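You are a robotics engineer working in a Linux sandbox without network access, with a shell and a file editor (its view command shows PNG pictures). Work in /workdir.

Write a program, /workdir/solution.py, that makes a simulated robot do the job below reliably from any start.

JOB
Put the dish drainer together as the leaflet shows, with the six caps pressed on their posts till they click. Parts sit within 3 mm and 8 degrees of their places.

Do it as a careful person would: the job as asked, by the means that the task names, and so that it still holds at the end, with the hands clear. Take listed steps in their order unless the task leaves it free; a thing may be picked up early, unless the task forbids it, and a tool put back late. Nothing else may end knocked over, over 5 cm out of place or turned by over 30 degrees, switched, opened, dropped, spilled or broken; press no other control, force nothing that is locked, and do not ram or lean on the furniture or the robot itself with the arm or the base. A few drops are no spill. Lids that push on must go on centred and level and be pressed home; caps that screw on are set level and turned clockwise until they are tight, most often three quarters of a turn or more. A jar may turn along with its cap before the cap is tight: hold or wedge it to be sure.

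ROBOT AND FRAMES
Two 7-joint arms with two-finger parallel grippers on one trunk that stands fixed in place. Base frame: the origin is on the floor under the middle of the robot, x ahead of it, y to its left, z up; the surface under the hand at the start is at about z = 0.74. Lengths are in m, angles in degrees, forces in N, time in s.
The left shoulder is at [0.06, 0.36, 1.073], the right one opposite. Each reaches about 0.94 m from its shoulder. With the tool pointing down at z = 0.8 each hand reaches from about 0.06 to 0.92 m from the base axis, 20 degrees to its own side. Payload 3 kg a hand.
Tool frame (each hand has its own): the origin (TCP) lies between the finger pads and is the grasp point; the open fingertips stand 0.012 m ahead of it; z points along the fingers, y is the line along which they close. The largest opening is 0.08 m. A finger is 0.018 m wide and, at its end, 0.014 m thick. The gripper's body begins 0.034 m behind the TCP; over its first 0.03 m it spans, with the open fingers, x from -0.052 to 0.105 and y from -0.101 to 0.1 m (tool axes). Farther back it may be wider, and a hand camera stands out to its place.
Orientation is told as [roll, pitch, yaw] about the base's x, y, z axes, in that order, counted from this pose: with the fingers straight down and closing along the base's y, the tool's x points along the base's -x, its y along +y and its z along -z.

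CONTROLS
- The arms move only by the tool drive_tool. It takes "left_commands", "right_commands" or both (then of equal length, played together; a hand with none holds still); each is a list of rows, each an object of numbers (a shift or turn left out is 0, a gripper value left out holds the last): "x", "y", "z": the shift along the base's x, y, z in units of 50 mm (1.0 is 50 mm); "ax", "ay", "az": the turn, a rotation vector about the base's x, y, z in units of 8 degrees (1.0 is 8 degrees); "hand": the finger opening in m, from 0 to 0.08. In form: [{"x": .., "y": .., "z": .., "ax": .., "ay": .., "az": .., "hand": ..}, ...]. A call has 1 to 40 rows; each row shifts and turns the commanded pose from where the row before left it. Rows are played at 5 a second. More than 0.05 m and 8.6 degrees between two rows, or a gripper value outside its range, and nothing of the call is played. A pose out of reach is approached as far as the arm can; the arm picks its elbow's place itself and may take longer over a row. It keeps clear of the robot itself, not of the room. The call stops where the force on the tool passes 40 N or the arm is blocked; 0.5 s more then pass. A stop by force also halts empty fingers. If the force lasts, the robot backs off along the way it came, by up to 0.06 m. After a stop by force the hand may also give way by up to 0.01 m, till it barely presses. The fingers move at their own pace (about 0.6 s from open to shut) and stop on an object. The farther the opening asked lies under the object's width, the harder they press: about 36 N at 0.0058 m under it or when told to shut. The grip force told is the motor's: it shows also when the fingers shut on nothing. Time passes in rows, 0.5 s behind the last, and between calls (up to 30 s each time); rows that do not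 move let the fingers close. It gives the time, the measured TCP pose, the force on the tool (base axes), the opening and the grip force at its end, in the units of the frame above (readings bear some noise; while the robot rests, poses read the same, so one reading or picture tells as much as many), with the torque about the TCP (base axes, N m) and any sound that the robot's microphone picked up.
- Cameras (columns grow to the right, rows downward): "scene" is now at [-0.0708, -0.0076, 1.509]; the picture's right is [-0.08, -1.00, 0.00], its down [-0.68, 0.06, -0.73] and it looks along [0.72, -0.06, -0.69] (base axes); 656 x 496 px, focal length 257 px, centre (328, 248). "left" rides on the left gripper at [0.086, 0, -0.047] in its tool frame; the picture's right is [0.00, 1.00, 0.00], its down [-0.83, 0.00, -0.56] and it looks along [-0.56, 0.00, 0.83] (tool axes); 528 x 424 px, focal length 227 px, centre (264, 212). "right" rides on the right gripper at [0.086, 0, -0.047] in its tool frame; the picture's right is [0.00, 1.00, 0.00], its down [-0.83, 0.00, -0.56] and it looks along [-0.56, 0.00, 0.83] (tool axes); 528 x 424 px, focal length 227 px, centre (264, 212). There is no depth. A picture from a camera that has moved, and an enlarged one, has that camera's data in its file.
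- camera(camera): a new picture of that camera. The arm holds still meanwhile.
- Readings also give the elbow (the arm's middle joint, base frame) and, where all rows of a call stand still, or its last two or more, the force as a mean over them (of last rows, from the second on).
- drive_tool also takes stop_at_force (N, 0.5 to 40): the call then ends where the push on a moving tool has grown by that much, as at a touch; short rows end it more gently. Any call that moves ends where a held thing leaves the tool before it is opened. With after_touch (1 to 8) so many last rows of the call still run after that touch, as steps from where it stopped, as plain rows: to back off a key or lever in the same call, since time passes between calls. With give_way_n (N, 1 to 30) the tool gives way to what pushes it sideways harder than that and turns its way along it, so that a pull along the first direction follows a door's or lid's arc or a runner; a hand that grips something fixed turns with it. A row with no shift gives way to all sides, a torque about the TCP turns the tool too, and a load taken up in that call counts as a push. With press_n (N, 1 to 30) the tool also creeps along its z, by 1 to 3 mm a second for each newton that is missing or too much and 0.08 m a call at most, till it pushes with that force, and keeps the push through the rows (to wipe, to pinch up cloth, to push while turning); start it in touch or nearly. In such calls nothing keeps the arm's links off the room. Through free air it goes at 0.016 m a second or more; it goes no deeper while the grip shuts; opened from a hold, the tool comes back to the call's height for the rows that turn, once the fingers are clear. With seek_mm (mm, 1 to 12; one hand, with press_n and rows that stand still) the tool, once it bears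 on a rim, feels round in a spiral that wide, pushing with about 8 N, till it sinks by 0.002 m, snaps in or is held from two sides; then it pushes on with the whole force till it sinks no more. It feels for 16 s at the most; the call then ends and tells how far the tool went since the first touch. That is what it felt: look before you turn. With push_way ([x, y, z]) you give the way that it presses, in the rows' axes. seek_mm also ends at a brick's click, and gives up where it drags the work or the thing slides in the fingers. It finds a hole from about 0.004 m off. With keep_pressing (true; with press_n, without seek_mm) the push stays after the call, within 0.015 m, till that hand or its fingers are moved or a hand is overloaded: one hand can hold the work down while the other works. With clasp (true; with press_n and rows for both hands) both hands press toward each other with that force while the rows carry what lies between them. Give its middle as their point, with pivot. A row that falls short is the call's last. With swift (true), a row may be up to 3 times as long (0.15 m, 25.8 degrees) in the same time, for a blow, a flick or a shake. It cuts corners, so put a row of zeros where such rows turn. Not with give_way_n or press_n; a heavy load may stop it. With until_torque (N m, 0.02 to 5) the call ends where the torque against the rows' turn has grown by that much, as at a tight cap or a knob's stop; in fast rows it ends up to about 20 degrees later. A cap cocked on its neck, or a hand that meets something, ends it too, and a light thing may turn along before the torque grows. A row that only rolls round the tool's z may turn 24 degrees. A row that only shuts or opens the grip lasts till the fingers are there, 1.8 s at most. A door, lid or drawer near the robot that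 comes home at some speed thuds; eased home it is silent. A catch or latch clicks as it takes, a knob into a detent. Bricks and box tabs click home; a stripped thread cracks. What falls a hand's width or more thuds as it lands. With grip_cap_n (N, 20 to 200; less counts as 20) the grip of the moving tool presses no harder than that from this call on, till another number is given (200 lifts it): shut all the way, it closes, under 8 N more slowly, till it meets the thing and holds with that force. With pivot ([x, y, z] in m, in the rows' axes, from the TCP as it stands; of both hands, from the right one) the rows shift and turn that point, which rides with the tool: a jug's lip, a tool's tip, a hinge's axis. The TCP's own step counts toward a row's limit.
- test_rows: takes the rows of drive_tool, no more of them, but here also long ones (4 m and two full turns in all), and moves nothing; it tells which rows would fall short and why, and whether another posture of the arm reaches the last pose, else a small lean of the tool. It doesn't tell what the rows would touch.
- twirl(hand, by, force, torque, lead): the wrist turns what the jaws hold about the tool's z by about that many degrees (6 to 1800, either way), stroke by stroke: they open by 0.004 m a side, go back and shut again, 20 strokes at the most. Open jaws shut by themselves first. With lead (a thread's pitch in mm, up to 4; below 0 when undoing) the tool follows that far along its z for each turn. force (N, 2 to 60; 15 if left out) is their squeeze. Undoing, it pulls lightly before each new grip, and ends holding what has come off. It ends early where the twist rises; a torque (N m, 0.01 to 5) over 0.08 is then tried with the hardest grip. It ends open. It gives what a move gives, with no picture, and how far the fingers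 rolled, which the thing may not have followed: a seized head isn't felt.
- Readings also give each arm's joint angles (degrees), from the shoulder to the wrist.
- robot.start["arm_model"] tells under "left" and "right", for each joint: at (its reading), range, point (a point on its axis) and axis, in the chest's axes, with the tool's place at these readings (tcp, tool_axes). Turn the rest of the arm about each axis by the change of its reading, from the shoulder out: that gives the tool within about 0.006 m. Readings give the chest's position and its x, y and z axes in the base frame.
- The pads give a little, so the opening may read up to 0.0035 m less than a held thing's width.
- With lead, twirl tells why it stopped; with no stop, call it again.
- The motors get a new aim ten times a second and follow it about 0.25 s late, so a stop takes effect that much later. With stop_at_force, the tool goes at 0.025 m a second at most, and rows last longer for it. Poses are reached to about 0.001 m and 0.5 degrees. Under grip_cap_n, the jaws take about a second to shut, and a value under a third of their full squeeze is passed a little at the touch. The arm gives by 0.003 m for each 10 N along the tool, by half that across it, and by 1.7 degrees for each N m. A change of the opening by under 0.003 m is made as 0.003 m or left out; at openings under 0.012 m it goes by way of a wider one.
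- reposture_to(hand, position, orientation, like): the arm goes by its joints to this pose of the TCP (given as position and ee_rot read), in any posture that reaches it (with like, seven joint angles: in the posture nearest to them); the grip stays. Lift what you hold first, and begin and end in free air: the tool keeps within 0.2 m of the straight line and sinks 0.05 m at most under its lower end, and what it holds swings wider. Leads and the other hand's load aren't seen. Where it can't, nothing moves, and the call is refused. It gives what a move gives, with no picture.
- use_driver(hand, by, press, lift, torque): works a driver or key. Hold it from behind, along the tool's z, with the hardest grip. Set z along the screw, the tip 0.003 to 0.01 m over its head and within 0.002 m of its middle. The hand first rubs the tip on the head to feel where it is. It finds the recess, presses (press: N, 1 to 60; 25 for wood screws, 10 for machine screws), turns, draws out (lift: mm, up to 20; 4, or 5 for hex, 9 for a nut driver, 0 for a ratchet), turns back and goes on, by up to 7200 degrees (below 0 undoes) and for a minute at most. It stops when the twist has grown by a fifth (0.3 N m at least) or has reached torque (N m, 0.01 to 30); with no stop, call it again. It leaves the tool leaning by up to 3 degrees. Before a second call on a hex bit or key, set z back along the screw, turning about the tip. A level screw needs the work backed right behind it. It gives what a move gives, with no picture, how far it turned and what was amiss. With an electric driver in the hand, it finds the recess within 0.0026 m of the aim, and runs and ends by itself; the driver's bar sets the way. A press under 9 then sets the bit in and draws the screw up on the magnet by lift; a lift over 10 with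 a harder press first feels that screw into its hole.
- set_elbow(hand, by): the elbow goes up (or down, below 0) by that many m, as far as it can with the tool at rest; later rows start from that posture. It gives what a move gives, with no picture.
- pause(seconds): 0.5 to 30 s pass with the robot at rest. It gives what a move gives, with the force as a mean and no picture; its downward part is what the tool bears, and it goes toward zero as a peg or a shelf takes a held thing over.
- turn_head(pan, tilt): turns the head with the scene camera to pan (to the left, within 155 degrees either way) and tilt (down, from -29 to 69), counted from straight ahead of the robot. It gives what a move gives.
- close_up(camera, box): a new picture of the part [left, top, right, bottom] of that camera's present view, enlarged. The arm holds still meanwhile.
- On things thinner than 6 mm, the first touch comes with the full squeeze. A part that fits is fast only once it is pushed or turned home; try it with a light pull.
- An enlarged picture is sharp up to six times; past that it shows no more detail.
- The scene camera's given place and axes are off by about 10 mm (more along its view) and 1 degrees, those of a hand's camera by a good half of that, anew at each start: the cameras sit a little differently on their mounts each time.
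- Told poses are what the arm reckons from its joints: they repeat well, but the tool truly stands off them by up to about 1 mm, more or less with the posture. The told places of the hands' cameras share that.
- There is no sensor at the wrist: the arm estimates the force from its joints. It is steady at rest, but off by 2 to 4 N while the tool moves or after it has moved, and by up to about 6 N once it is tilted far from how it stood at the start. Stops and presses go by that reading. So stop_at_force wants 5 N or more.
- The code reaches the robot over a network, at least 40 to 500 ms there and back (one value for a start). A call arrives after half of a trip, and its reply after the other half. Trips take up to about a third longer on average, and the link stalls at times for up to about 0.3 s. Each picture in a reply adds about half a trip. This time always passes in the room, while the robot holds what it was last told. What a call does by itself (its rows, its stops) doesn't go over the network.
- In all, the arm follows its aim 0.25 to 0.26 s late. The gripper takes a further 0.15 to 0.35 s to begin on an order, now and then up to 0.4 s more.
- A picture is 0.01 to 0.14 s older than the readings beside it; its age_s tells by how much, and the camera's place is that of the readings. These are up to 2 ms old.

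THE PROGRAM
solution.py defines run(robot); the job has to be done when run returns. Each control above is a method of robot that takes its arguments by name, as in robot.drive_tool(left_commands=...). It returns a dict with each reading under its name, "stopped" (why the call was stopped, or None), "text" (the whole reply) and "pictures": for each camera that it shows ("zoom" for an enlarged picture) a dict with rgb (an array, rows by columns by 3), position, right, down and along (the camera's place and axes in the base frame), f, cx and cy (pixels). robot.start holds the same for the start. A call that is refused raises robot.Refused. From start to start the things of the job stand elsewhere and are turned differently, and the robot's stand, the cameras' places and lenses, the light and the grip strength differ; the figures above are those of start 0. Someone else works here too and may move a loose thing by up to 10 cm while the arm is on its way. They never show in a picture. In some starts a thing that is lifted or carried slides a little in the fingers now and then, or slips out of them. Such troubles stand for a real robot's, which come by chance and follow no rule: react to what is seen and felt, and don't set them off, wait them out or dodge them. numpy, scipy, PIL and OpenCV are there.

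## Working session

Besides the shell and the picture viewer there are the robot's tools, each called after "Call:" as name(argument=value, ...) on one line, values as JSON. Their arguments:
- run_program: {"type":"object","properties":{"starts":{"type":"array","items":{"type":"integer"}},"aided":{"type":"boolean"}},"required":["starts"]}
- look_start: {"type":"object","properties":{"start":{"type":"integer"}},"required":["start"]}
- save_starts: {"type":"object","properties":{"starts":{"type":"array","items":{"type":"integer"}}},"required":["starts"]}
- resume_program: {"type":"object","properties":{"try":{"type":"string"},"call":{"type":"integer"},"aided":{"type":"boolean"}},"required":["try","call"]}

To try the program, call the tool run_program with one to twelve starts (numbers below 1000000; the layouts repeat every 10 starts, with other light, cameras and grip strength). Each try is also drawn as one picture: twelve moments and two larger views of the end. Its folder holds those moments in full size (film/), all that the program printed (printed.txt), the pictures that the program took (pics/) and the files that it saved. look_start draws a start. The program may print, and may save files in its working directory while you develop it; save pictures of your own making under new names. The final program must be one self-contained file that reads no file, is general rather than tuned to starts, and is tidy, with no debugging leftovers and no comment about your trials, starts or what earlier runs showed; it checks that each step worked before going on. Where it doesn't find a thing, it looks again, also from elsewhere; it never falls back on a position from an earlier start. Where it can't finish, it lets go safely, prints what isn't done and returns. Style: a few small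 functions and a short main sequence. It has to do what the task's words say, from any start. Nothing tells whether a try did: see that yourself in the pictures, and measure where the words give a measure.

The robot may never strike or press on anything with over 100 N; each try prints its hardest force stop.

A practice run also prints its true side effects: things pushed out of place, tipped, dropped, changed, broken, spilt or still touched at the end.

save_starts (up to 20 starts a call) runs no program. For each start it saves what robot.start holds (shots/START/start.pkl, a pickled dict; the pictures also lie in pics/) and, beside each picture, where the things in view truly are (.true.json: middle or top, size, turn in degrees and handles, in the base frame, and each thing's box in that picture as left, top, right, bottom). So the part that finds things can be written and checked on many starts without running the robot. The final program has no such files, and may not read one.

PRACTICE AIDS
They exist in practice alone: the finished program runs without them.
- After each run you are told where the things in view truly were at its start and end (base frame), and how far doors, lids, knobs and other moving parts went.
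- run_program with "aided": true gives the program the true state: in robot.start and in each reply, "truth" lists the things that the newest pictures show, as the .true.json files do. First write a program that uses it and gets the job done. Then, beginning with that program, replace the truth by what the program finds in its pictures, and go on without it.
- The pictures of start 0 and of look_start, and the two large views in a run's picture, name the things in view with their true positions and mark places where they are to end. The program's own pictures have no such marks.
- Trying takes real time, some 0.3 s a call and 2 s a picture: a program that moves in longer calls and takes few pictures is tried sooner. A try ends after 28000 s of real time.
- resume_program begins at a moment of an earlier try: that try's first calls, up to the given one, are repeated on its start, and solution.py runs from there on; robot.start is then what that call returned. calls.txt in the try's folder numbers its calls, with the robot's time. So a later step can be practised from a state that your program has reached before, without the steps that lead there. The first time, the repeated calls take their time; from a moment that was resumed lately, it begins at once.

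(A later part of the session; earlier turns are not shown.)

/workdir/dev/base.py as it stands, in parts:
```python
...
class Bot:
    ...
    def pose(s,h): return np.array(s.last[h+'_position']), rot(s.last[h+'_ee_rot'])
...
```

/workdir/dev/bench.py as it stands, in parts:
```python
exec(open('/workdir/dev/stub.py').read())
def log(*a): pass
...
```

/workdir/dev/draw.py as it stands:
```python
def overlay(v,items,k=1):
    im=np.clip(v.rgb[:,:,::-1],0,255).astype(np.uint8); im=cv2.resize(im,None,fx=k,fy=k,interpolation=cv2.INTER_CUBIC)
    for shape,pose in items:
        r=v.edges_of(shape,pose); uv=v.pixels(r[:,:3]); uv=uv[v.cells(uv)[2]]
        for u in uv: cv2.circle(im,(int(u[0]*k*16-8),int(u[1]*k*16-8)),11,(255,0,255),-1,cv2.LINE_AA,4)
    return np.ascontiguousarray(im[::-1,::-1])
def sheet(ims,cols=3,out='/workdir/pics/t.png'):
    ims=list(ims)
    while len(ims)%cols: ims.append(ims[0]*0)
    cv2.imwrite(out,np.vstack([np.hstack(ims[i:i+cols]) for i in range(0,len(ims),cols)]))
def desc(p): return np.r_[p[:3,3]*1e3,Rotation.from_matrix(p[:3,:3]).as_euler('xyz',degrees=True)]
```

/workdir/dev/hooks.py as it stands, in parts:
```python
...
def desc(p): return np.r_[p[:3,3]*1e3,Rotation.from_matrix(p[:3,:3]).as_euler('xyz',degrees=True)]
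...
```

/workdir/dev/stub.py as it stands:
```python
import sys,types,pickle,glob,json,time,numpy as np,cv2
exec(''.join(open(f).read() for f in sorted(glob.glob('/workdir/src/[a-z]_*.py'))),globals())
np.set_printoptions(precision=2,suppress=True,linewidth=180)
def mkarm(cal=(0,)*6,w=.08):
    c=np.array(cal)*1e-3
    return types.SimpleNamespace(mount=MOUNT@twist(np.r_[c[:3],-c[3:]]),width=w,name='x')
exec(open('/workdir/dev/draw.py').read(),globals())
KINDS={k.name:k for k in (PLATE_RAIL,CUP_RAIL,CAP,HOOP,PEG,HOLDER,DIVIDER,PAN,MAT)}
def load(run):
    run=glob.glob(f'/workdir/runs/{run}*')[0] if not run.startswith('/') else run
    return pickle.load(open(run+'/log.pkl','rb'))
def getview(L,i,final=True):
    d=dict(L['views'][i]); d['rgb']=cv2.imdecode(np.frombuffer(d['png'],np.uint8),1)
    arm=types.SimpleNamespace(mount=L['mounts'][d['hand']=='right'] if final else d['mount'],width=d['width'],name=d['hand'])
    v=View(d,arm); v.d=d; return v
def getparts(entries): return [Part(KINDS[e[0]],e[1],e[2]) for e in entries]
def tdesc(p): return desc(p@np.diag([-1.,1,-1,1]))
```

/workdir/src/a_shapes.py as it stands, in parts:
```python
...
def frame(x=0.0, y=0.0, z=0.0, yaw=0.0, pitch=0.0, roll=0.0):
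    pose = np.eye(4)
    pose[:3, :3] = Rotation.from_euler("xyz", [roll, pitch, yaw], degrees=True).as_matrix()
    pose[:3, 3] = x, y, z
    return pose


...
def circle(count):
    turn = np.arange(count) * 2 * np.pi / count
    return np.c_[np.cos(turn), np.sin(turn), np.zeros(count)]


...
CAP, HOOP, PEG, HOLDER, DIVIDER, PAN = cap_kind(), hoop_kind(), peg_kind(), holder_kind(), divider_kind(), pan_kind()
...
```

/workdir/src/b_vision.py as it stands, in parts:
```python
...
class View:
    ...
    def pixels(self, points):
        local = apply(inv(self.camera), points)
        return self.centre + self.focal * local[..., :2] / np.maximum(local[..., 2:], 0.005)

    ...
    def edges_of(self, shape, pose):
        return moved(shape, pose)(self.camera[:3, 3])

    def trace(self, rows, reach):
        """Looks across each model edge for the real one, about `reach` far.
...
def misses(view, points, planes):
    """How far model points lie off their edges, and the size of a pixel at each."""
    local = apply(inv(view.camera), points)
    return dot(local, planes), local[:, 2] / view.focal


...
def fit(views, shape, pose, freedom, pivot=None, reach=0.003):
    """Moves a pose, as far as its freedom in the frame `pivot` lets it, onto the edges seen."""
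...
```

View /workdir/pics/t.png

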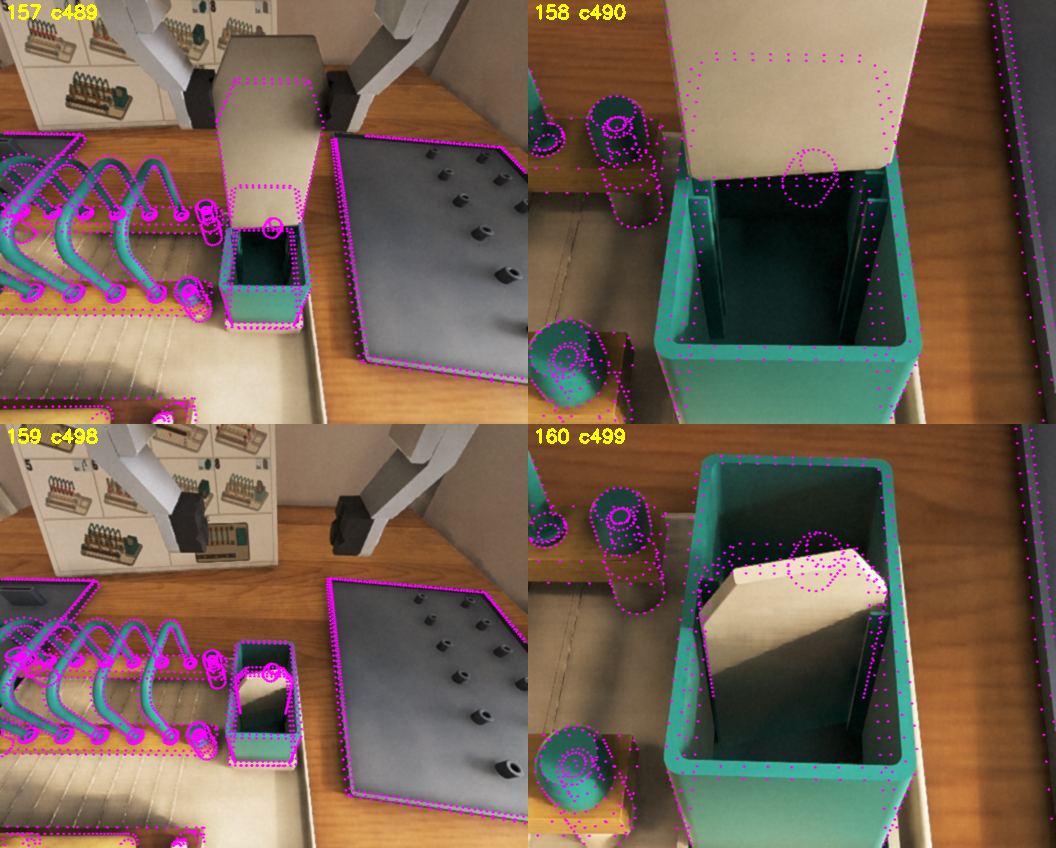

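```bash
cd /workdir; sed -n '/^divider/,$p' runs/023_start33/log.txt | grep "follow\|inspect"; cat > dev/t20.py <<'E'
exec(open('/workdir/dev/stub.py').read())
L=load('023_start33'); ims=[]
vs=[getview(L,i) for i in (157,158)]; hold=vs[1].d['hold']; T=vs[1].tool
for yaw in (-9,-6,-3,0,3,6,9):
    p,s=fit(vs,DIVIDER.shape,T@hold@frame(yaw=yaw),(2,1,2,1,2,5),T); print(yaw,desc(inv(T@hold)@p),round(s,2))
vs2=[getview(L,i) for i in (155,156)]; d=[p for p in getparts(vs2[1].d['parts']) if p.kind is DIVIDER][0]
for yaw in (-9,-6,-3,0,3,6,9):
    q,s=fit(vs2,d.shape,d.pose@frame(yaw=yaw),d.freedom); print(yaw,desc(q),round(s,2))
def dots(v,shape,pose,k=2):
    im=overlay(v,[],k)[::-1,::-1].copy(); rows=v.edges_of(shape,pose); pts,pl,su=v.trace(rows,.0008); m,px=misses(v,pts,pl)
    for u,s_,mm,p_ in zip(v.pixels(pts),su,m,px): cv2.circle(im,(int(u[0]*k),int(u[1]*k)),2,(0,255,0) if s_>.5 and abs(mm)<max(.0005,.8*p_) else (0,0,255) if s_<.5 else (255,0,0),-1)
    return im[::-1,::-1][:,200:860]
sheet([dots(vs[0],DIVIDER.shape,T@hold),dots(vs[1],DIVIDER.shape,T@hold),dots(vs2[0],d.shape,d.pose)],3)
E
python3 dev/t20.py
```

```text
  follow [155] [-0.38 -0.37  0.28 -0.25  0.65 -1.16] 0.69
  inspect [159, 160] [-0.05 -0.03 -0.04  0.16 -0.55  0.03] 0.39 [ 0.04 -0.03  2.3   0.05  0.59  0.23] 0.21
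-9 [-1.28  0.02 -0.37 -0.05  0.76  5.73] 0.75
-6 [-1.28  0.02 -0.37 -0.04  0.74  5.8 ] 0.75
-3 [-1.28  0.02 -0.36 -0.03  0.74  5.85] 0.75
0 [-1.28  0.02 -0.36 -0.02  0.73  5.91] 0.75
3 [-1.28  0.02 -0.36 -0.01  0.72  5.95] 0.74
6 [-1.28  0.03 -0.36 -0.    0.72  5.97] 0.74
9 [-1.28  0.03 -0.36  0.    0.72  5.99] 0.74
-9 [865.42 307.31 744.89   0.58  -0.41  -7.78] 0.68
-6 [865.43 307.28 744.93   0.58  -0.43  -7.05] 0.69
-3 [865.29 307.22 744.93   0.54  -0.44  -5.8 ] 0.69
0 [864.21 306.76 744.98   0.16  -0.54   0.73] 0.77
3 [864.2  306.19 745.08  -0.18  -0.24   2.85] 0.76
6 [863.04 306.4  745.15  -0.04   0.29   4.01] 0.75
9 [862.33 306.5  745.16   0.04   0.65   4.65] 0.74
```

View /workdir/pics/t.png

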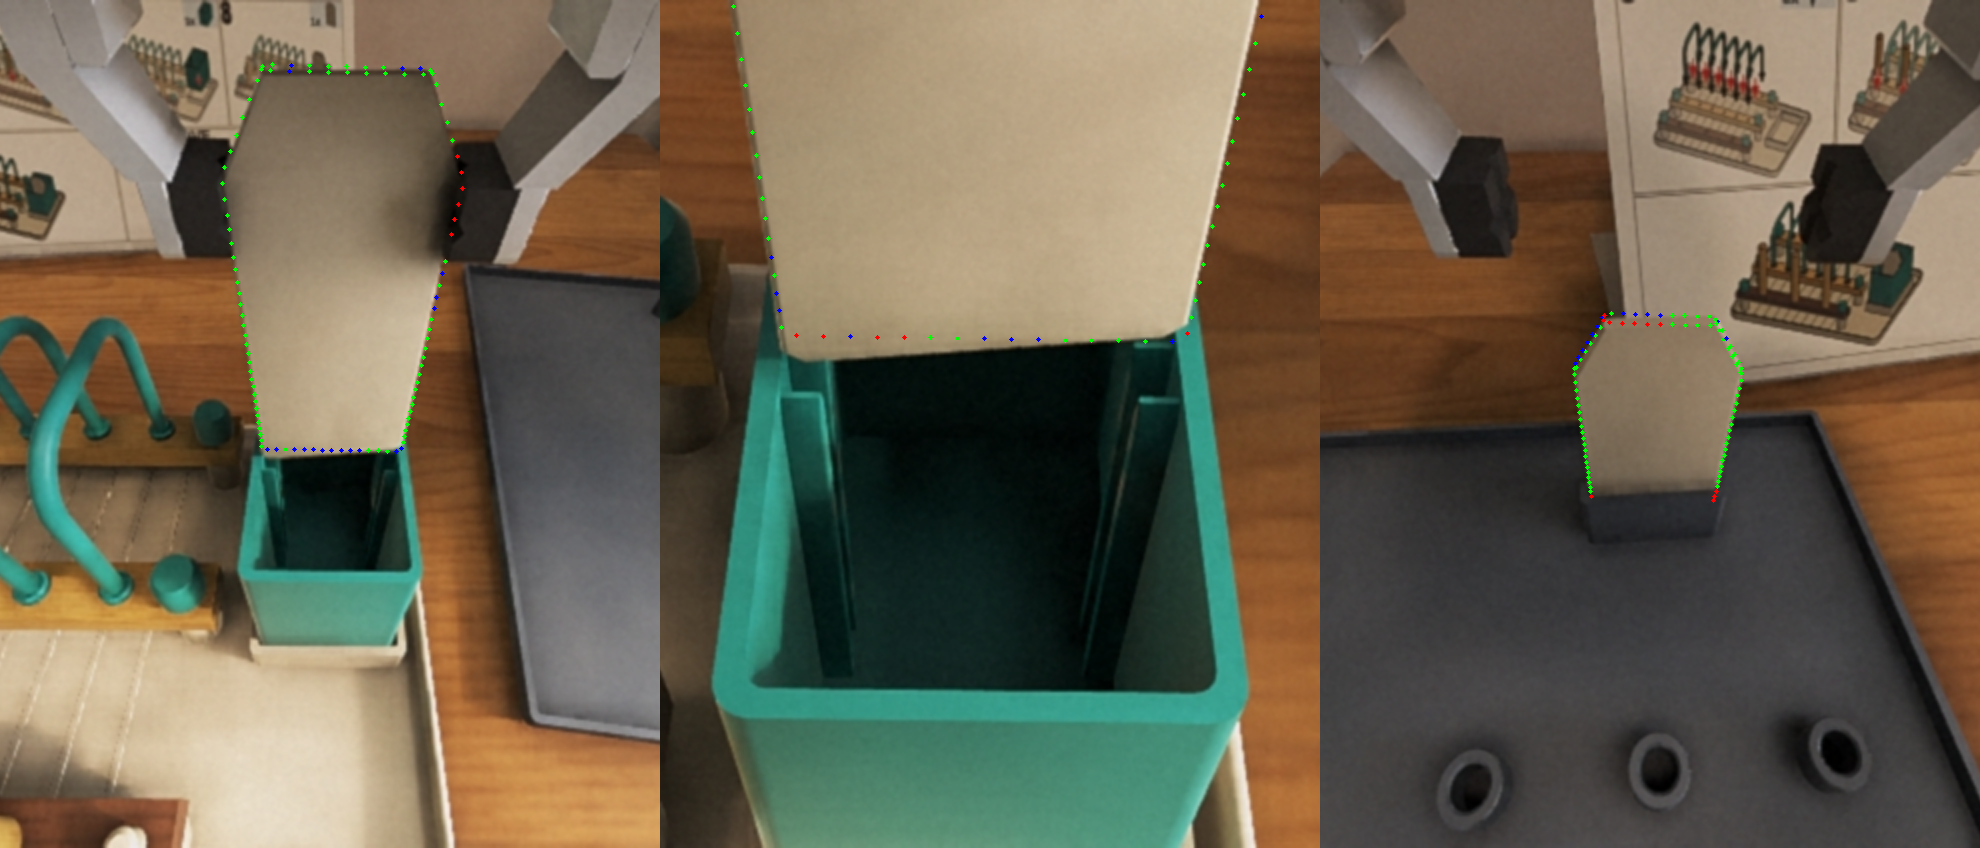

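```bash
cd /workdir && ls && wc -l src/* && cat dev/build.sh
```

```text
__pycache__
dev
pics
runs
shots
solution.py
src
src_022
start0
  424 src/a_shapes.py
  188 src/b_vision.py
  152 src/c_arm.py
  206 src/d_find.py
  298 src/e_plan.py
   83 src/f_survey.py
  348 src/g_handle.py
   83 src/z_run.py
 1782 total
#!/bin/bash
# build.sh [hookfile...] : concatenates src into solution.py, optionally with dev hooks
cd /workdir
cat src/[a-z]_*.py > solution.py
for h in "$@"; do cat dev/$h.py >> solution.py; done
python3 -m py_compile solution.py && wc -l solution.py
```

```bash
cd /workdir && cat src/a_shapes.py src/b_vision.py
```

```text
"""Assembles the dish drainer: rails, caps, hoops, pegs, cutlery holder, divider.

Every part is found by fitting a model of its edges to pictures of the hand cameras. It is
measured again in the fingers just above its place, and once more after it has been let go.
Lengths are in m and angles in degrees; a pose is a 4 x 4 matrix.
"""
from dataclasses import dataclass, replace
from functools import cache
from itertools import product

import cv2
import numpy as np
from numpy.linalg import inv, norm
from scipy import ndimage
from scipy.spatial import ConvexHull, cKDTree
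from scipy.spatial.transform import Rotation

TABLE = 0.740
TEAL, YELLOW, BROWN, CREAM, PLAIN, WOOD = range(6)
X, Y, UP = np.eye(3)


# ---------------------------------------------------------------- poses

def frame(x=0.0, y=0.0, z=0.0, yaw=0.0, pitch=0.0, roll=0.0):
    pose = np.eye(4)
    pose[:3, :3] = Rotation.from_euler("xyz", [roll, pitch, yaw], degrees=True).as_matrix()
    pose[:3, 3] = x, y, z
    return pose


def hand(x=0.0, y=0.0, z=0.0, yaw=0.0, pitch=0.0, roll=0.0):
    """A tool pose, its angles counted from fingers straight down."""
    return frame(x, y, z, yaw, pitch, roll) @ np.diag([-1.0, 1.0, -1.0, 1.0])


def twist(step):
    """The pose of a shift and a rotation vector in radians."""
    pose = frame(*step[:3])
    pose[:3, :3] = Rotation.from_rotvec(step[3:]).as_matrix()
    return pose


def apply(pose, points):
    return np.asarray(points) @ pose[:3, :3].T + pose[:3, 3]


def raised(pose, height):
    pose = pose.copy()
    pose[2, 3] += height
    return pose


def at_height(pose, z):
    return raised(pose, z - pose[2, 3])


def heading(pose):
    return bearing((pose[1, 1], -pose[0, 1]))


def angle(a, b):
    return np.degrees(np.arccos(np.clip(a @ b, -1, 1)))


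def tilt(pose):
    return angle(pose[:3, 2], UP)


def bearing(vector):
    return np.degrees(np.arctan2(vector[1], vector[0]))


def unit(vectors):
    return vectors / (norm(vectors, axis=-1, keepdims=True) + 1e-12)


def dot(a, b):
    return (a * b).sum(-1)


def thinned(rows, count):
    return rows[np.linspace(0, len(rows) - 1, min(len(rows), count)).astype(int)]


def along(corners, spacing):
    """Evenly spread points on a line of straight pieces, and the direction at each."""
    corners = np.asarray(corners, float)
    steps = np.diff(corners, axis=0)
    ends = np.cumsum(norm(steps, axis=1))
    count = max(2, round(ends[-1] / spacing))
    at = (np.arange(count) + 0.5) * ends[-1] / count
    piece = np.searchsorted(ends, at)
    way = unit(steps[piece])
    return corners[piece + 1] - way * (ends[piece] - at)[:, None], way


# ---------------------------------------------------------------- edge models
# A shape is a function that lists the edges seen from an eye point. A row holds a point, the
# edge's direction, the way into the part, whether it is an outline, whether the inner side is
# the brighter one, and the part's colour.

def edge_rows(points, way, inward, outline, bright, colour):
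    rows = np.zeros((len(points), 12))
    rows[:, 0:3], rows[:, 3:6], rows[:, 6:9] = points, way, inward
    rows[:, 9], rows[:, 10], rows[:, 11] = outline, bright, colour
    return rows


def placed(rows, pose):
    rows = rows.copy()
    rows[:, :9] = (rows[:, :9].reshape(-1, 3) @ pose[:3, :3].T).reshape(-1, 9)
    rows[:, :3] += pose[:3, 3]
    return rows


def creases(points, way, normals, inwards, colour):
    """Edges between two faces; a shallow one shows only as an outline."""
    sharp = dot(*normals) < 0.8

    def shape(eye):
        first, second = (dot(normal, unit(eye - points)) > 0.02 for normal in normals)
        outline = first != second
        inward = np.where(first[:, None], *inwards)
        return edge_rows(points, way, inward, outline, 0, colour)[outline | (first & sharp)]
    return shape


def block(corners, colour, spacing=0.005):
    """A convex solid with flat faces."""
    corners = np.asarray(corners, float)
    hull, found = ConvexHull(corners), []
    for face, beside in enumerate(hull.neighbors):
        for other in beside[beside > face]:
            first, second = hull.equations[[face, other], :3]
            ends = corners[np.intersect1d(hull.simplices[face], hull.simplices[other])]
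            if first @ second < 0.9999 and norm(ends[1] - ends[0]) > 0.0035:
                into = [unit(np.cross(a, np.cross(a, b))) for a, b in ((first, second), (second, first))]
                found += [(*row, first, second, *into) for row in zip(*along(ends, spacing))]
    found = np.array(found).transpose(1, 0, 2)
    return creases(found[0], found[1], found[2:4], found[4:6], colour)


def wire(corners, radius, colour, spacing=0.004):
    """The two outlines of a round rod."""
    points, way = along(corners, spacing)

    def shape(eye):
        sight = eye - points
        across = sight - way * dot(sight, way)[:, None]
        shown = norm(across, axis=1) > np.maximum(2 * radius, 0.15 * norm(sight, axis=1))
        near = np.minimum(radius / (norm(across, axis=1, keepdims=True) + 1e-9), 1)
        side = np.cross(way, unit(across)) * np.sqrt(1 - near ** 2)
        outs = (near * unit(across) + sign * side for sign in (1, -1))
        return np.vstack([edge_rows(points + radius * out, way, -out, 1, 0, colour)[shown] for out in outs])
    return shape


def circle(count):
    turn = np.arange(count) * 2 * np.pi / count
    return np.c_[np.cos(turn), np.sin(turn), np.zeros(count)]


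def lathe(profile, colour, x=0.0, y=0.0):
    """A turned solid, from (radius, height) pairs that run up its outside."""
    out, shapes = circle(20), []
    rings = [out * r + (x, y, z) for r, z in profile]
    way = np.cross(UP, out)
    for below, ring, above in zip(rings, rings[1:], rings[2:]):
        into = [unit(above - ring), unit(below - ring)]
        shapes.append(creases(ring, way, [np.cross(way, into[0]), np.cross(into[1], way)], into, colour))
    for (r, low), (same, high) in zip(profile, profile[1:]):
        if r == same:
            shapes.append(wire([(x, y, low), (x, y, high)], r, colour, min(0.004, (high - low) / 5)))
    return joined(*shapes)


def marks(points, way, inward, colour):
    """Edges of a top face that is brighter than what lies beyond them."""
    rows = edge_rows(points, way, inward, 0, 1, colour)
    return lambda eye: rows[unit(eye - points)[:, 2] > 0.2]


def hole(y, z, radius, colour):
    out = circle(12)
    return marks(out * radius + (0, y, z), np.cross(UP, out), out, colour)


def rectangle(half_x, half_y, z, x=0.0, y=0.0, corner=0.0):
    """A closed, anticlockwise line round a rectangle with rounded corners."""
    turns = np.radians(np.add.outer([0, 90, 180, 270], [0, 30, 60, 90] if corner else [45]))
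    signs = np.array([(1, 1), (-1, 1), (-1, -1), (1, -1)])[:, None]
    flat = signs * (half_x - corner, half_y - corner) + corner * np.dstack([np.cos(turns), np.sin(turns)])
    flat = flat.reshape(-1, 2) + (x, y)
    return np.c_[np.vstack([flat, flat[:1]]), np.full(len(flat) + 1, z)]


def brim(line, side, colour):
    """One edge of a wall's top; the top lies inside (1) or outside (-1) the line."""
    points, way = along(line, 0.005)
    return marks(points, way, side * np.cross(UP, way), colour)


def joined(*shapes):
    return lambda eye: np.vstack([shape(eye) for shape in shapes])


def moved(shape, pose):
    back = inv(pose)
    return lambda eye: placed(shape(apply(back, eye)), pose)


def above(shape, height):
    """A shape without its hidden lower end."""
    def cut(eye):
        rows = shape(eye)
        return rows[rows[:, 2] > height]
    return cut


def unhidden(shape, spheres):
    """A shape without the edges that lie behind these spheres."""
    def cut(eye):
        rows, centres = shape(eye), spheres[:, :3] - eye
        sight = rows[:, :3] - eye
        depth = unit(sight) @ centres.T
        behind = (depth ** 2 > dot(centres, centres) - spheres[:, 3] ** 2) & (depth > 0)
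        return rows[~(behind & (depth < norm(sight, axis=1)[:, None])).any(1)]
    return cut


def balls(corners, radius):
    """Spheres along a line: the coarse body of a part, for clearances."""
    points = np.vstack([corners[0], along(corners, max(radius, 0.004))[0], corners[-1]])
    return np.c_[points, np.full(len(points), radius)]


def lip(line, radius, colour):
    """The outline of a tray's rolled rim, except where the wall below it shows."""
    rod = wire(line, radius, colour, 0.008)

    def shape(eye):
        rows = rod(eye)
        out = np.cross(rows[:, 3:6], UP)
        return rows[(dot(rows[:, 6:9], out) < 0) & (dot(unit(eye - rows[:, :3]), out) < 0.3)]
    return shape


# ---------------------------------------------------------------- the parts
# A part's origin is the middle of its foot, with the axes that it has in the finished drainer:
# x runs from the cup rail back to the plate rails, y along the rails, away from the socket.

RAIL_X = (0.078, 0.0, -0.072)
RAIL_Y, SHOULDER, RAIL_TOP, PAN_FLOOR = 0.039, 0.032, 0.046, 0.007
POSTS = [(x, RAIL_Y + y) for y in (0.103, -0.103) for x in RAIL_X]
HOOP_Y = 0.031 * np.arange(2.5, -3, -1)
PEG_Y = (-0.066, 0.0, 0.066)
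SOCKET = (0.030, -0.1195)
PAN_RIM = rectangle(0.1016, 0.158, 0.0199, 0.0013, -0.0013, corner=0.012)


@dataclass(eq=False)
class Kind:
    name: str
    colour: int
    shape: object           # its edges
    body: np.ndarray        # spheres that fill it
    height: float
    period: int             # it looks the same after this turn about z; 0 if it is round
    freedom: tuple          # how far it may stand off a guess: mm along, degrees about x, y, z
    foot: float = TABLE + 0.004     # how high its foot is while it waits to be used
    hidden: float = -1.0    # so much of it is hidden in its stand or its hole
    lead: float = 0.0       # how deep it goes in, from the first touch
    drop: float = 0.0       # how far above its place it may be let go
    grips: tuple = ()       # how to take it as it stands
    handles: tuple = ()     # where to take it if it has fallen
    rests: tuple = ()       # (pitch, roll) at which it may be set down, the best first
    outline: object = None  # the edges to search for, where they are others
    margin: float = 0.0025  # how far to both sides of an edge a search looks

    @property
    def size(self):
        return norm(np.ptp(self.body[:, :3], axis=0)) + 2 * self.body[:, 3].max()


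@dataclass(eq=False)
class Grip:
    pose: np.ndarray        # of the tool, in the part's frame
    width: float
    opening: float
    cost: float = 0.0
    slide: float = 0.0      # the open jaws stand this far off the part and push it along as they shut
    fallen: bool = False    # it was made for a part that lies, and fits only that part's present pose

    @property
    def start(self):
        return self.pose @ frame(y=self.slide)

    @property
    def shutting(self):
        """The openings that the jaws pass through."""
        return np.arange(self.opening, 0, -0.016)

    @property
    def loose(self):
        """The opening that lets the part go."""
        return self.width + 0.009


@dataclass(eq=False)
class Handle:
    centre: tuple
    width: float
    axis: np.ndarray        # a rod is taken across its axis, anything else along it
    rod: bool = False


def tip_depth(pitch):
    """How far the fingertips reach below the grasp point."""
    return 0.012 * np.cos(np.radians(pitch)) + 0.009 * abs(np.sin(np.radians(pitch)))


def rail_kind(name, colour, holes, radius):
    bores = [(y, radius) for y in holes] + [(y, 0.0048) for y in (-0.103, 0.103)]
    shape = joined(block(list(product((-0.011, 0.011), (-0.115, 0.115), (0, 0.014))), colour, 0.007),
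                   *(hole(y, 0.014, r, colour) for y, r in bores))
    body = np.vstack([balls([(x, -0.108, 0.007), (x, 0.108, 0.007)], 0.007) for x in (-0.004, 0.004)])
    grips = [Grip(hand(0, y, 0.0025 + tip_depth(pitch), -90, pitch), 0.022, opening, abs(y - 0.025) * 50 + cost)
             for y in (0.025, 0.012, 0.038) for pitch in (0, 10, -10, 20) for opening, cost in ((0.036, 0), (0.028, 2))]
    handles = [Handle((0, y, 0.007), width, axis) for y in (-0.05, -0.025, 0, 0.025, 0.05)
               for width, axis in ((0.022, X), (0.014, UP))]
    return Kind(name, colour, shape, body, 0.014, 180, (5, 5, 2, 0, 0, 3), lead=0.024, grips=grips,
                handles=handles, rests=((0, 0), (40, 0)))


def cap_kind():
    shape = joined(lathe([(0, 0), (0.009, 0), (0.009, 0.013), (0.007, 0.016), (0, 0.016)], TEAL),
                   moved(hole(0, 0, 0.0047, TEAL), frame(roll=180)))
    slides = [(0.026 + 2 * abs(slide), 5, slide) for slide in np.arange(-0.024, 0.025, 0.004)]
    grips = [Grip(hand(0, 0, 0.003 + tip_depth(pitch), 0, pitch), 0.018, *jaws)
             for jaws in [(0.032, 0, 0), (0.025, 2, 0), *slides] for pitch in range(-24, 49, 6)]
    grips += [Grip(hand(x, 0, z + tip_depth(pitch), 0, pitch), 0.018, opening, cost + 4 + 400 * z, slide)
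              for opening, cost, slide in slides for pitch in range(-18, 19, 6)
              for x, z in ((-0.004, 0.003), (0.004, 0.003), (0, 0.009))]
    return Kind("cap", TEAL, shape, np.array([(0, 0, 0.008, 0.009)]), 0.016, 0, (5, 5, 3, 0, 0, 0),
                lead=0.010, grips=grips, handles=[Handle((0, 0, z), 0.018, UP, True) for z in (0.008, 0.012, 0.016)],
                rests=((0, 0), (28, 0), (90, 0), (118, 0)))


def hoop_kind():
    bend = np.radians(np.linspace(0, 90, 10))
    half = [(0.039, 0, 0.018)] + [(0.0175 + 0.0215 * np.cos(a), 0, 0.067 + 0.0215 * np.sin(a)) for a in bend]
    line = half + [(-x, y, z) for x, y, z in half[::-1]]
    collar = [(0, 0.012), (0.006, 0.012), (0.006, 0.015), (0.0045, 0.0165)]
    tenon = [(0, 0), (0.003, 0), (0.003, 0.005)]
    shape = joined(wire(line, 0.0035, TEAL), *(lathe(end, TEAL, x) for end in (collar, tenon) for x in (-0.039, 0.039)))
    body = np.vstack([balls(line, 0.0035)] + [balls([(x, 0, 0.003), (x, 0, 0.014)], 0.003) for x in (-0.039, 0.039)])
    grips = [Grip(frame(z=0.0885, roll=roll) @ hand(pitch=pitch), 0.007, 0.024)
             for roll in range(-28, 29, 7) for pitch in range(-21, 22, 7)]
    handles = [Handle((x, 0, z), 0.007, UP, True) for x in (-0.039, 0.039) for z in (0.063, 0.05, 0.035)]
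    return Kind("hoop", TEAL, shape, body, 0.092, 180, (5, 5, 1, 2, 0.3, 3), TABLE + 0.005, 0.0115, 0.012, 0.004, grips,
                [*handles, Handle((0, 0, 0.0885), 0.007, X, True)], ((0, 90), (0, 60), (0, 30)))


def peg_kind():
    shape = joined(lathe([(0, 0), (0.0035, 0), (0.0045, 0.001), (0.0045, 0.006)], YELLOW),
                   lathe([(0, 0.012), (0.0075, 0.012), (0.0075, 0.11), (0.0045, 0.113), (0, 0.113)], YELLOW))
    grips = [Grip(hand(0, 0, 0.098, 0, pitch), 0.015, 0.03) for pitch in range(-30, 31, 6)]
    return Kind("peg", YELLOW, shape, balls([(0, 0, 0.0075), (0, 0, 0.1055)], 0.0075), 0.113, 0, (5, 5, 0.5, 0.7, 0.7, 0),
                TABLE + 0.005, 0.0115, 0.012, 0.0, grips, [Handle((0, 0, z), 0.015, UP, True) for z in (0.098, 0.08, 0.06, 0.04)],
                ((90, 0), (60, 0), (30, 0)))


def holder_kind():
    shape = joined(block(np.vstack([rectangle(0.044, 0.027, z, corner=0.004)[1:] for z in (0, 0.085)]), TEAL),
                   brim(rectangle(0.0415, 0.0245, 0.085, corner=0.002), -1, TEAL))
    body = np.vstack([balls(rectangle(0.041, 0.024, z), 0.003) for z in np.linspace(0.003, 0.082, 8)])
    grips = [Grip(hand(0, 0, z, 0, pitch), 0.054, 0.072, (z - 0.078) * 100)
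             for z in (0.078, 0.083) for pitch in range(-35, 36, 7)]
    grips += [Grip(hand(0.0427, 0, 0.079, yaw, pitch), 0.003, 0.016, 2)
              for yaw in (-90, 90) for pitch in range(-28, 29, 7)]
    handles = [Handle((x, 0, z), 0.054, Y) for x in (-0.033, 0.033) for z in (0.012, 0.073)]
    handles += [Handle((x, y, 0.078), 0.003, X) for x in (-0.0427, 0.0427) for y in (-0.008, 0, 0.008)]
    return Kind("holder", TEAL, shape, body, 0.085, 180, (5, 5, 1, 0, 0, 5), lead=0.020, drop=0.012, grips=grips,
                handles=handles, rests=((0, 0), (25, 0), (0, 22), (90, 0), (112, 0)))


def divider_kind():
    face = [(0.023, 0), (0.023, 0.085), (0.014, 0.101)]
    shape = block([(x, side * y, z) for x in (-0.002, 0.002) for side in (-1, 1) for y, z in face], CREAM, 0.003)
    body = np.vstack([balls([(0, y, 0.002), (0, y, 0.099 if abs(y) < 0.02 else 0.085)], 0.002)
                      for y in (-0.021, -0.011, 0, 0.011, 0.021)])
    grips = [Grip(hand(0, 0, 0.082, 0, pitch), 0.046, 0.062) for pitch in range(-35, 36, 7)]
    return Kind("divider", CREAM, shape, body, 0.101, 180, (5, 5, 1, 1, 2, 3), hidden=0.022, lead=0.082, drop=0.045,
                grips=grips, handles=[Handle((0, 0, 0.08), 0.046, Y), Handle((0, 0, 0.065), 0.046, Y), Handle((0, 0, 0.09), 0.004, X)],
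                rests=((90, 0), (60, 0), (30, 0)))


def pin(x, y, foot):
    return lathe([(0.0045, foot), (0.0045, 0.0545), (0.003, 0.056), (0, 0.056)], CREAM, x, y)


def post(x, y):
    return joined(lathe([(0, 0.007), (0.009, 0.007), (0.009, 0.032), (0.0045, 0.032)], CREAM, x, y), pin(x, y, 0.033))


def pan_kind():
    socket = joined(brim(rectangle(0.0446, 0.0276, 0.0272, *SOCKET), -1, CREAM),
                    brim(rectangle(0.0478, 0.0308, 0.0272, *SOCKET, corner=0.003), 1, CREAM))
    body = np.vstack([balls(PAN_RIM, 0.002), balls(rectangle(0.046, 0.029, 0.025, *SOCKET), 0.002)]
                     + [balls([(x, y, 0.012), (x, y, 0.024)], 0.009) for x, y in POSTS]
                     + [balls([(x, y, 0.034), (x, y, 0.0515)], 0.0045) for x, y in POSTS])
    return Kind("pan", CREAM, joined(socket, *(post(x, y) for x, y in POSTS)), body, 0.02, 360, (5, 5, 1, 0, 0, 3),
                TABLE + 0.001, outline=lip(PAN_RIM, 0.002, PLAIN), margin=0.007)


PLATE_RAIL = rail_kind("plate rail", YELLOW, HOOP_Y, 0.0034)
CUP_RAIL = rail_kind("cup rail", BROWN, PEG_Y, 0.0047)
RAILS = PLATE_RAIL, CUP_RAIL
CAP, HOOP, PEG, HOLDER, DIVIDER, PAN = cap_kind(), hoop_kind(), peg_kind(), holder_kind(), divider_kind(), pan_kind()
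MAT = Kind("mat", PLAIN, joined(block(list(product((-0.169, 0.169), (-0.139, 0.139), (0, 0.012))), PLAIN, 0.009),
                                brim(rectangle(0.166, 0.136, 0.012), -1, PLAIN)),
           balls(rectangle(0.1675, 0.1375, 0.0103), 0.0017), 0.012, 180, (5, 5, 0.5, 0, 0, 3),
           TABLE + 0.001, margin=0.007)


# ---------------------------------------------------------------- seeing

def ramp(value, low, high):
    return np.clip((value - low) / (high - low), 0, 1)


def colour_maps(rgb):
    """How well each pixel matches each of the six colours."""
    red, green, blue = np.log(rgb + 4).transpose(2, 0, 1)
    warm, gold = red - green, green - blue
    wood = ramp(warm + gold, 0.45, 0.7)
    yellow = ramp(gold - warm, 0.17, 0.33) * ramp(warm, 0.0, 0.1) * ramp(gold, 0.35, 0.5) * ramp(green, 3.2, 3.8)
    glaring = ramp(gold - warm, 0.0, 0.12) * ramp(warm + gold, 0.15, 0.4) * ramp(green, 3.8, 4.6)
    return np.stack([
        np.maximum(ramp(warm, -0.15, -0.4), 0.45 * ramp(warm, -0.03, -0.13) * ramp(gold - warm, 0.05, 0.15)),
        np.maximum(yellow, 0.45 * glaring),
        ramp(gold - warm, 0.09, 0.0) * np.maximum(ramp(warm, 0.16, 0.3) * ramp(green, 2.7, 3.3), 0.45 * ramp(warm, 0.0, 0.1)),
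        ramp(warm, 0.3, 0.2) * ramp(warm, -0.2, -0.1) * ramp(gold, 0.55, 0.4) * ramp(green + 2 * gold, 4.5, 4.9),
        1 - wood, wood])


class View:
    """A picture of a hand camera, with the pose of the tool when it was taken."""

    def __init__(self, picture, arm):
        told = frame(*picture["position"])
        axes = np.column_stack([picture[axis] for axis in ("right", "down", "along")])
        told[:3, :3] = Rotation.from_matrix(axes).as_matrix()
        self.arm, self.tool = arm, told @ inv(MOUNT)
        self.focal, self.centre = picture["f"], np.array([picture["cx"], picture["cy"]])
        self.rgb = cv2.GaussianBlur(picture["rgb"].astype(np.float32), (0, 0), 0.7)
        self.colours = colour_maps(self.rgb)
        self.size = np.array(self.rgb.shape[1::-1])
        self.clear = np.ones(self.rgb.shape[:2], np.uint8)
        for box in finger_boxes(arm.width + 0.002):
            corners = self.pixels(apply(self.tool, np.maximum(list(product(*box.T)), (0.004, -1, -1))))
            cv2.fillConvexPoly(self.clear, cv2.convexHull(corners.astype(np.int32)), 0)

    @property
    def camera(self):
        return self.tool @ self.arm.mount

    def pixels(self, points):
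        local = apply(inv(self.camera), points)
        return self.centre + self.focal * local[..., :2] / np.maximum(local[..., 2:], 0.005)

    def cells(self, pixels):
        """Row and column of these pixels, and whether each is in the picture and off the fingers."""
        column, row = np.moveaxis(np.clip(pixels, 0, self.size - 1).astype(int), -1, 0)
        return row, column, ((pixels > 2) & (pixels < self.size - 2)).all(-1) & (self.clear[row, column] > 0)

    def colour_at(self, points, colour):
        row, column, seen = self.cells(self.pixels(points))
        return self.colours[colour, row, column] * seen, seen

    def cover(self, spheres):
        """Leaves what these spheres hide out of all searches."""
        for pixel, depth, radius in zip(self.pixels(spheres[:, :3]), apply(inv(self.camera), spheres[:, :3])[:, 2], spheres[:, 3]):
            if depth > 0.02:
                cv2.circle(self.clear, pixel.astype(int).tolist(), int(self.focal * radius / depth) + 1, 0, -1)

    def edges_of(self, shape, pose):
        return moved(shape, pose)(self.camera[:3, 3])

    def trace(self, rows, reach):
        """Looks across each model edge for the real one, about `reach` far.

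        Gives the model points in view, for each the plane through the camera and the edge found
        (its normal, in camera axes), and how sure each find is.
        """
        rows = rows[self.cells(self.pixels(rows[:, :3]))[2]]
        points = rows[:, :3]
        if not len(rows):
            return points, points, np.zeros(0)
        start = self.pixels(points)
        way = unit(self.pixels(points + 1e-4 * rows[:, 3:6]) - start)
        across = way[:, ::-1] * (-1, 1)
        across *= np.where(dot(across, self.pixels(points + 1e-4 * rows[:, 6:9]) - start) < 0, -1, 1)[:, None]
        spread = np.clip(reach * self.focal / apply(inv(self.camera), points)[:, 2], 1.2, 30)
        steps = np.arange(-round(2.4 * spread.max()) - 4, round(2.4 * spread.max()) + 5) / 2
        line = start[:, None] + steps[:, None] * across[:, None]
        strip = sum(cv2.remap(self.rgb, (line + side * way[:, None] - 0.5).astype(np.float32), None,
                              cv2.INTER_LINEAR, borderMode=cv2.BORDER_REPLICATE) for side in (-1, 0, 1)) / 3
        row, column, seen = self.cells(line)
        match = self.colours[rows[:, 11:].astype(int), row, column]
        change = (strip[:, 2:] - strip[:, :-2])[:, 2:-2]
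        deeper = np.minimum(np.arange(6, len(steps)) + round(self.focal / 120), len(steps) - 1)
        slope, inside, outside = norm(change, axis=2), np.maximum(match[:, 6:], match[:, deeper]), match[:, :-6]
        sure = ramp(inside, -0.05, 0.45) * ramp(slope, 2, 7) * seen[:, 3:-3]
        sure *= np.where((rows[:, 10:11] > 0) & (change.sum(2) < 0), 0, 1)
        sure[:, 1:-1] *= (slope[:, 1:-1] >= slope[:, 2:]) & (slope[:, 1:-1] > slope[:, :-2])
        sure[:, [0, -1]] = 0
        merit = sure * np.sqrt(slope) * (1 + inside) * (1 - 0.75 * rows[:, 9:10] * outside)
        merit *= np.exp(-0.5 * (steps[3:-3] / spread[:, None]) ** 2)
        each, best = np.arange(len(rows)), merit.argmax(1).clip(1, merit.shape[1] - 2)
        before, peak, after = (slope[each, best + k] for k in (-1, 0, 1))
        offset = steps[3:-3][best] + np.clip(0.25 * (before - after) / np.minimum(before - 2 * peak + after, -1e-6), -1, 1)
        found = (start + offset[:, None] * across - self.centre) / self.focal
        return points, unit(np.c_[across, -dot(across, found)]), sure[each, best]


def misses(view, points, planes):
    """How far model points lie off their edges, and the size of a pixel at each."""
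    local = apply(inv(view.camera), points)
    return dot(local, planes), local[:, 2] / view.focal


def weights(miss, pixel, sure, reach):
    return sure / (1 + (miss / np.maximum(0.35 * reach, 0.5 * pixel)) ** 2) ** 2 / (0.0002 ** 2 + pixel ** 2)


def leverage(view, points, planes, pivot):
    """How the misses grow with a twist of the points in the frame `pivot`."""
    normals = planes @ (inv(pivot) @ view.camera)[:3, :3].T
    return np.c_[normals, np.cross(apply(inv(pivot), points), normals)]


def prior(freedom):
    """Weights for six spreads: three shifts in mm, three turns in degrees."""
    return (np.maximum(freedom, 1e-4) * np.repeat([0.001, np.pi / 180], 3)) ** -2.0


def support(views, shape, pose):
    """The share of a shape's edges in view that the pictures bear out."""
    hits = []
    for view in views:
        points, planes, sure = view.trace(view.edges_of(shape, pose), 0.0008)
        miss, pixel = misses(view, points, planes)
        hits += list(sure * (abs(miss) < np.maximum(0.0005, 0.8 * pixel)))
    return sum(hits) / (len(hits) + 6)


def fit(views, shape, pose, freedom, pivot=None, reach=0.003):
    """Moves a pose, as far as its freedom in the frame `pivot` lets it, onto the edges seen."""
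    pivot = frame(*pose[:3, 3]) if pivot is None else pivot
    local, stiffness, total = inv(pivot) @ pose, prior(freedom), np.zeros(6)
    for now in np.geomspace(reach, 0.0006, 6):
        start = pose
        traces = [(view, *view.trace(view.edges_of(shape, pose), now)) for view in views]
        for _ in range(3):
            matrix, pull = np.diag(stiffness), stiffness * total
            for view, points, planes, sure in traces:
                points = apply(pose @ inv(start), points)
                miss, pixel = misses(view, points, planes)
                lever = leverage(view, points, planes, pivot)
                weighted = lever.T * weights(miss, pixel, sure, now)
                matrix, pull = matrix + weighted @ lever, pull + weighted @ miss
            total = total - np.linalg.solve(matrix, pull)
            pose = pivot @ twist(total) @ local
    return pose, support(views, shape, pose)


def scores(views, shape, pose, shifts, margin):
    """Two scores for each shift of a pose, from the pixels `margin` to both sides of its edges.

    The first tells whether the part's colour ends at its outline, the second whether the
    picture changes across all of its edges.
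    """
    total, count = 0.0, 0.0
    for view in views:
        rows = thinned(view.edges_of(shape, pose), 120)
        sight = rows[:, :3] - view.camera[:3, 3]
        step = unit(np.cross(rows[:, 3:6], sight))
        step *= (np.sign(dot(step, rows[:, 6:9])) * np.maximum(margin, 1.2 * norm(sight, axis=1) / view.focal))[:, None]
        inner, outer = (view.cells(view.pixels(rows[:, :3] + side * step + shifts[:, None])) for side in (1, -1))
        inside, outside = (view.colours[rows[:, 11].astype(int), row, column] for row, column, _ in (inner, outer))
        change = norm(view.rgb[inner[:2]] - view.rgb[outer[:2]], axis=-1)
        counted = np.array([rows[:, 9], np.ones(len(rows))])[:, None]
        used = counted * (inner[2] & outer[2])
        total = total + (used * [inside - 0.8 * outside - 0.2, inside * ramp(change, 3, 30)]).sum(2)
        count = count + np.maximum(used.sum(2), 0.5 * counted.sum(2)) + 1
    return total / count


def grid(half, step):
    ticks = step * np.arange(-round(half / step), round(half / step) + 1)
    return np.array([(x, y, 0) for x in ticks for y in ticks])


def search(views, shape, poses, shifts, margin):
    """The best shift of each pose, as (score, pose), best first."""
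    found = []
    for pose in poses:
        score = (0.6, 0.4) @ scores(views, shape, pose, shifts, margin)
        found.append((score.max(), frame(*shifts[score.argmax()]) @ pose))
    return sorted(found, key=lambda entry: -entry[0])
```

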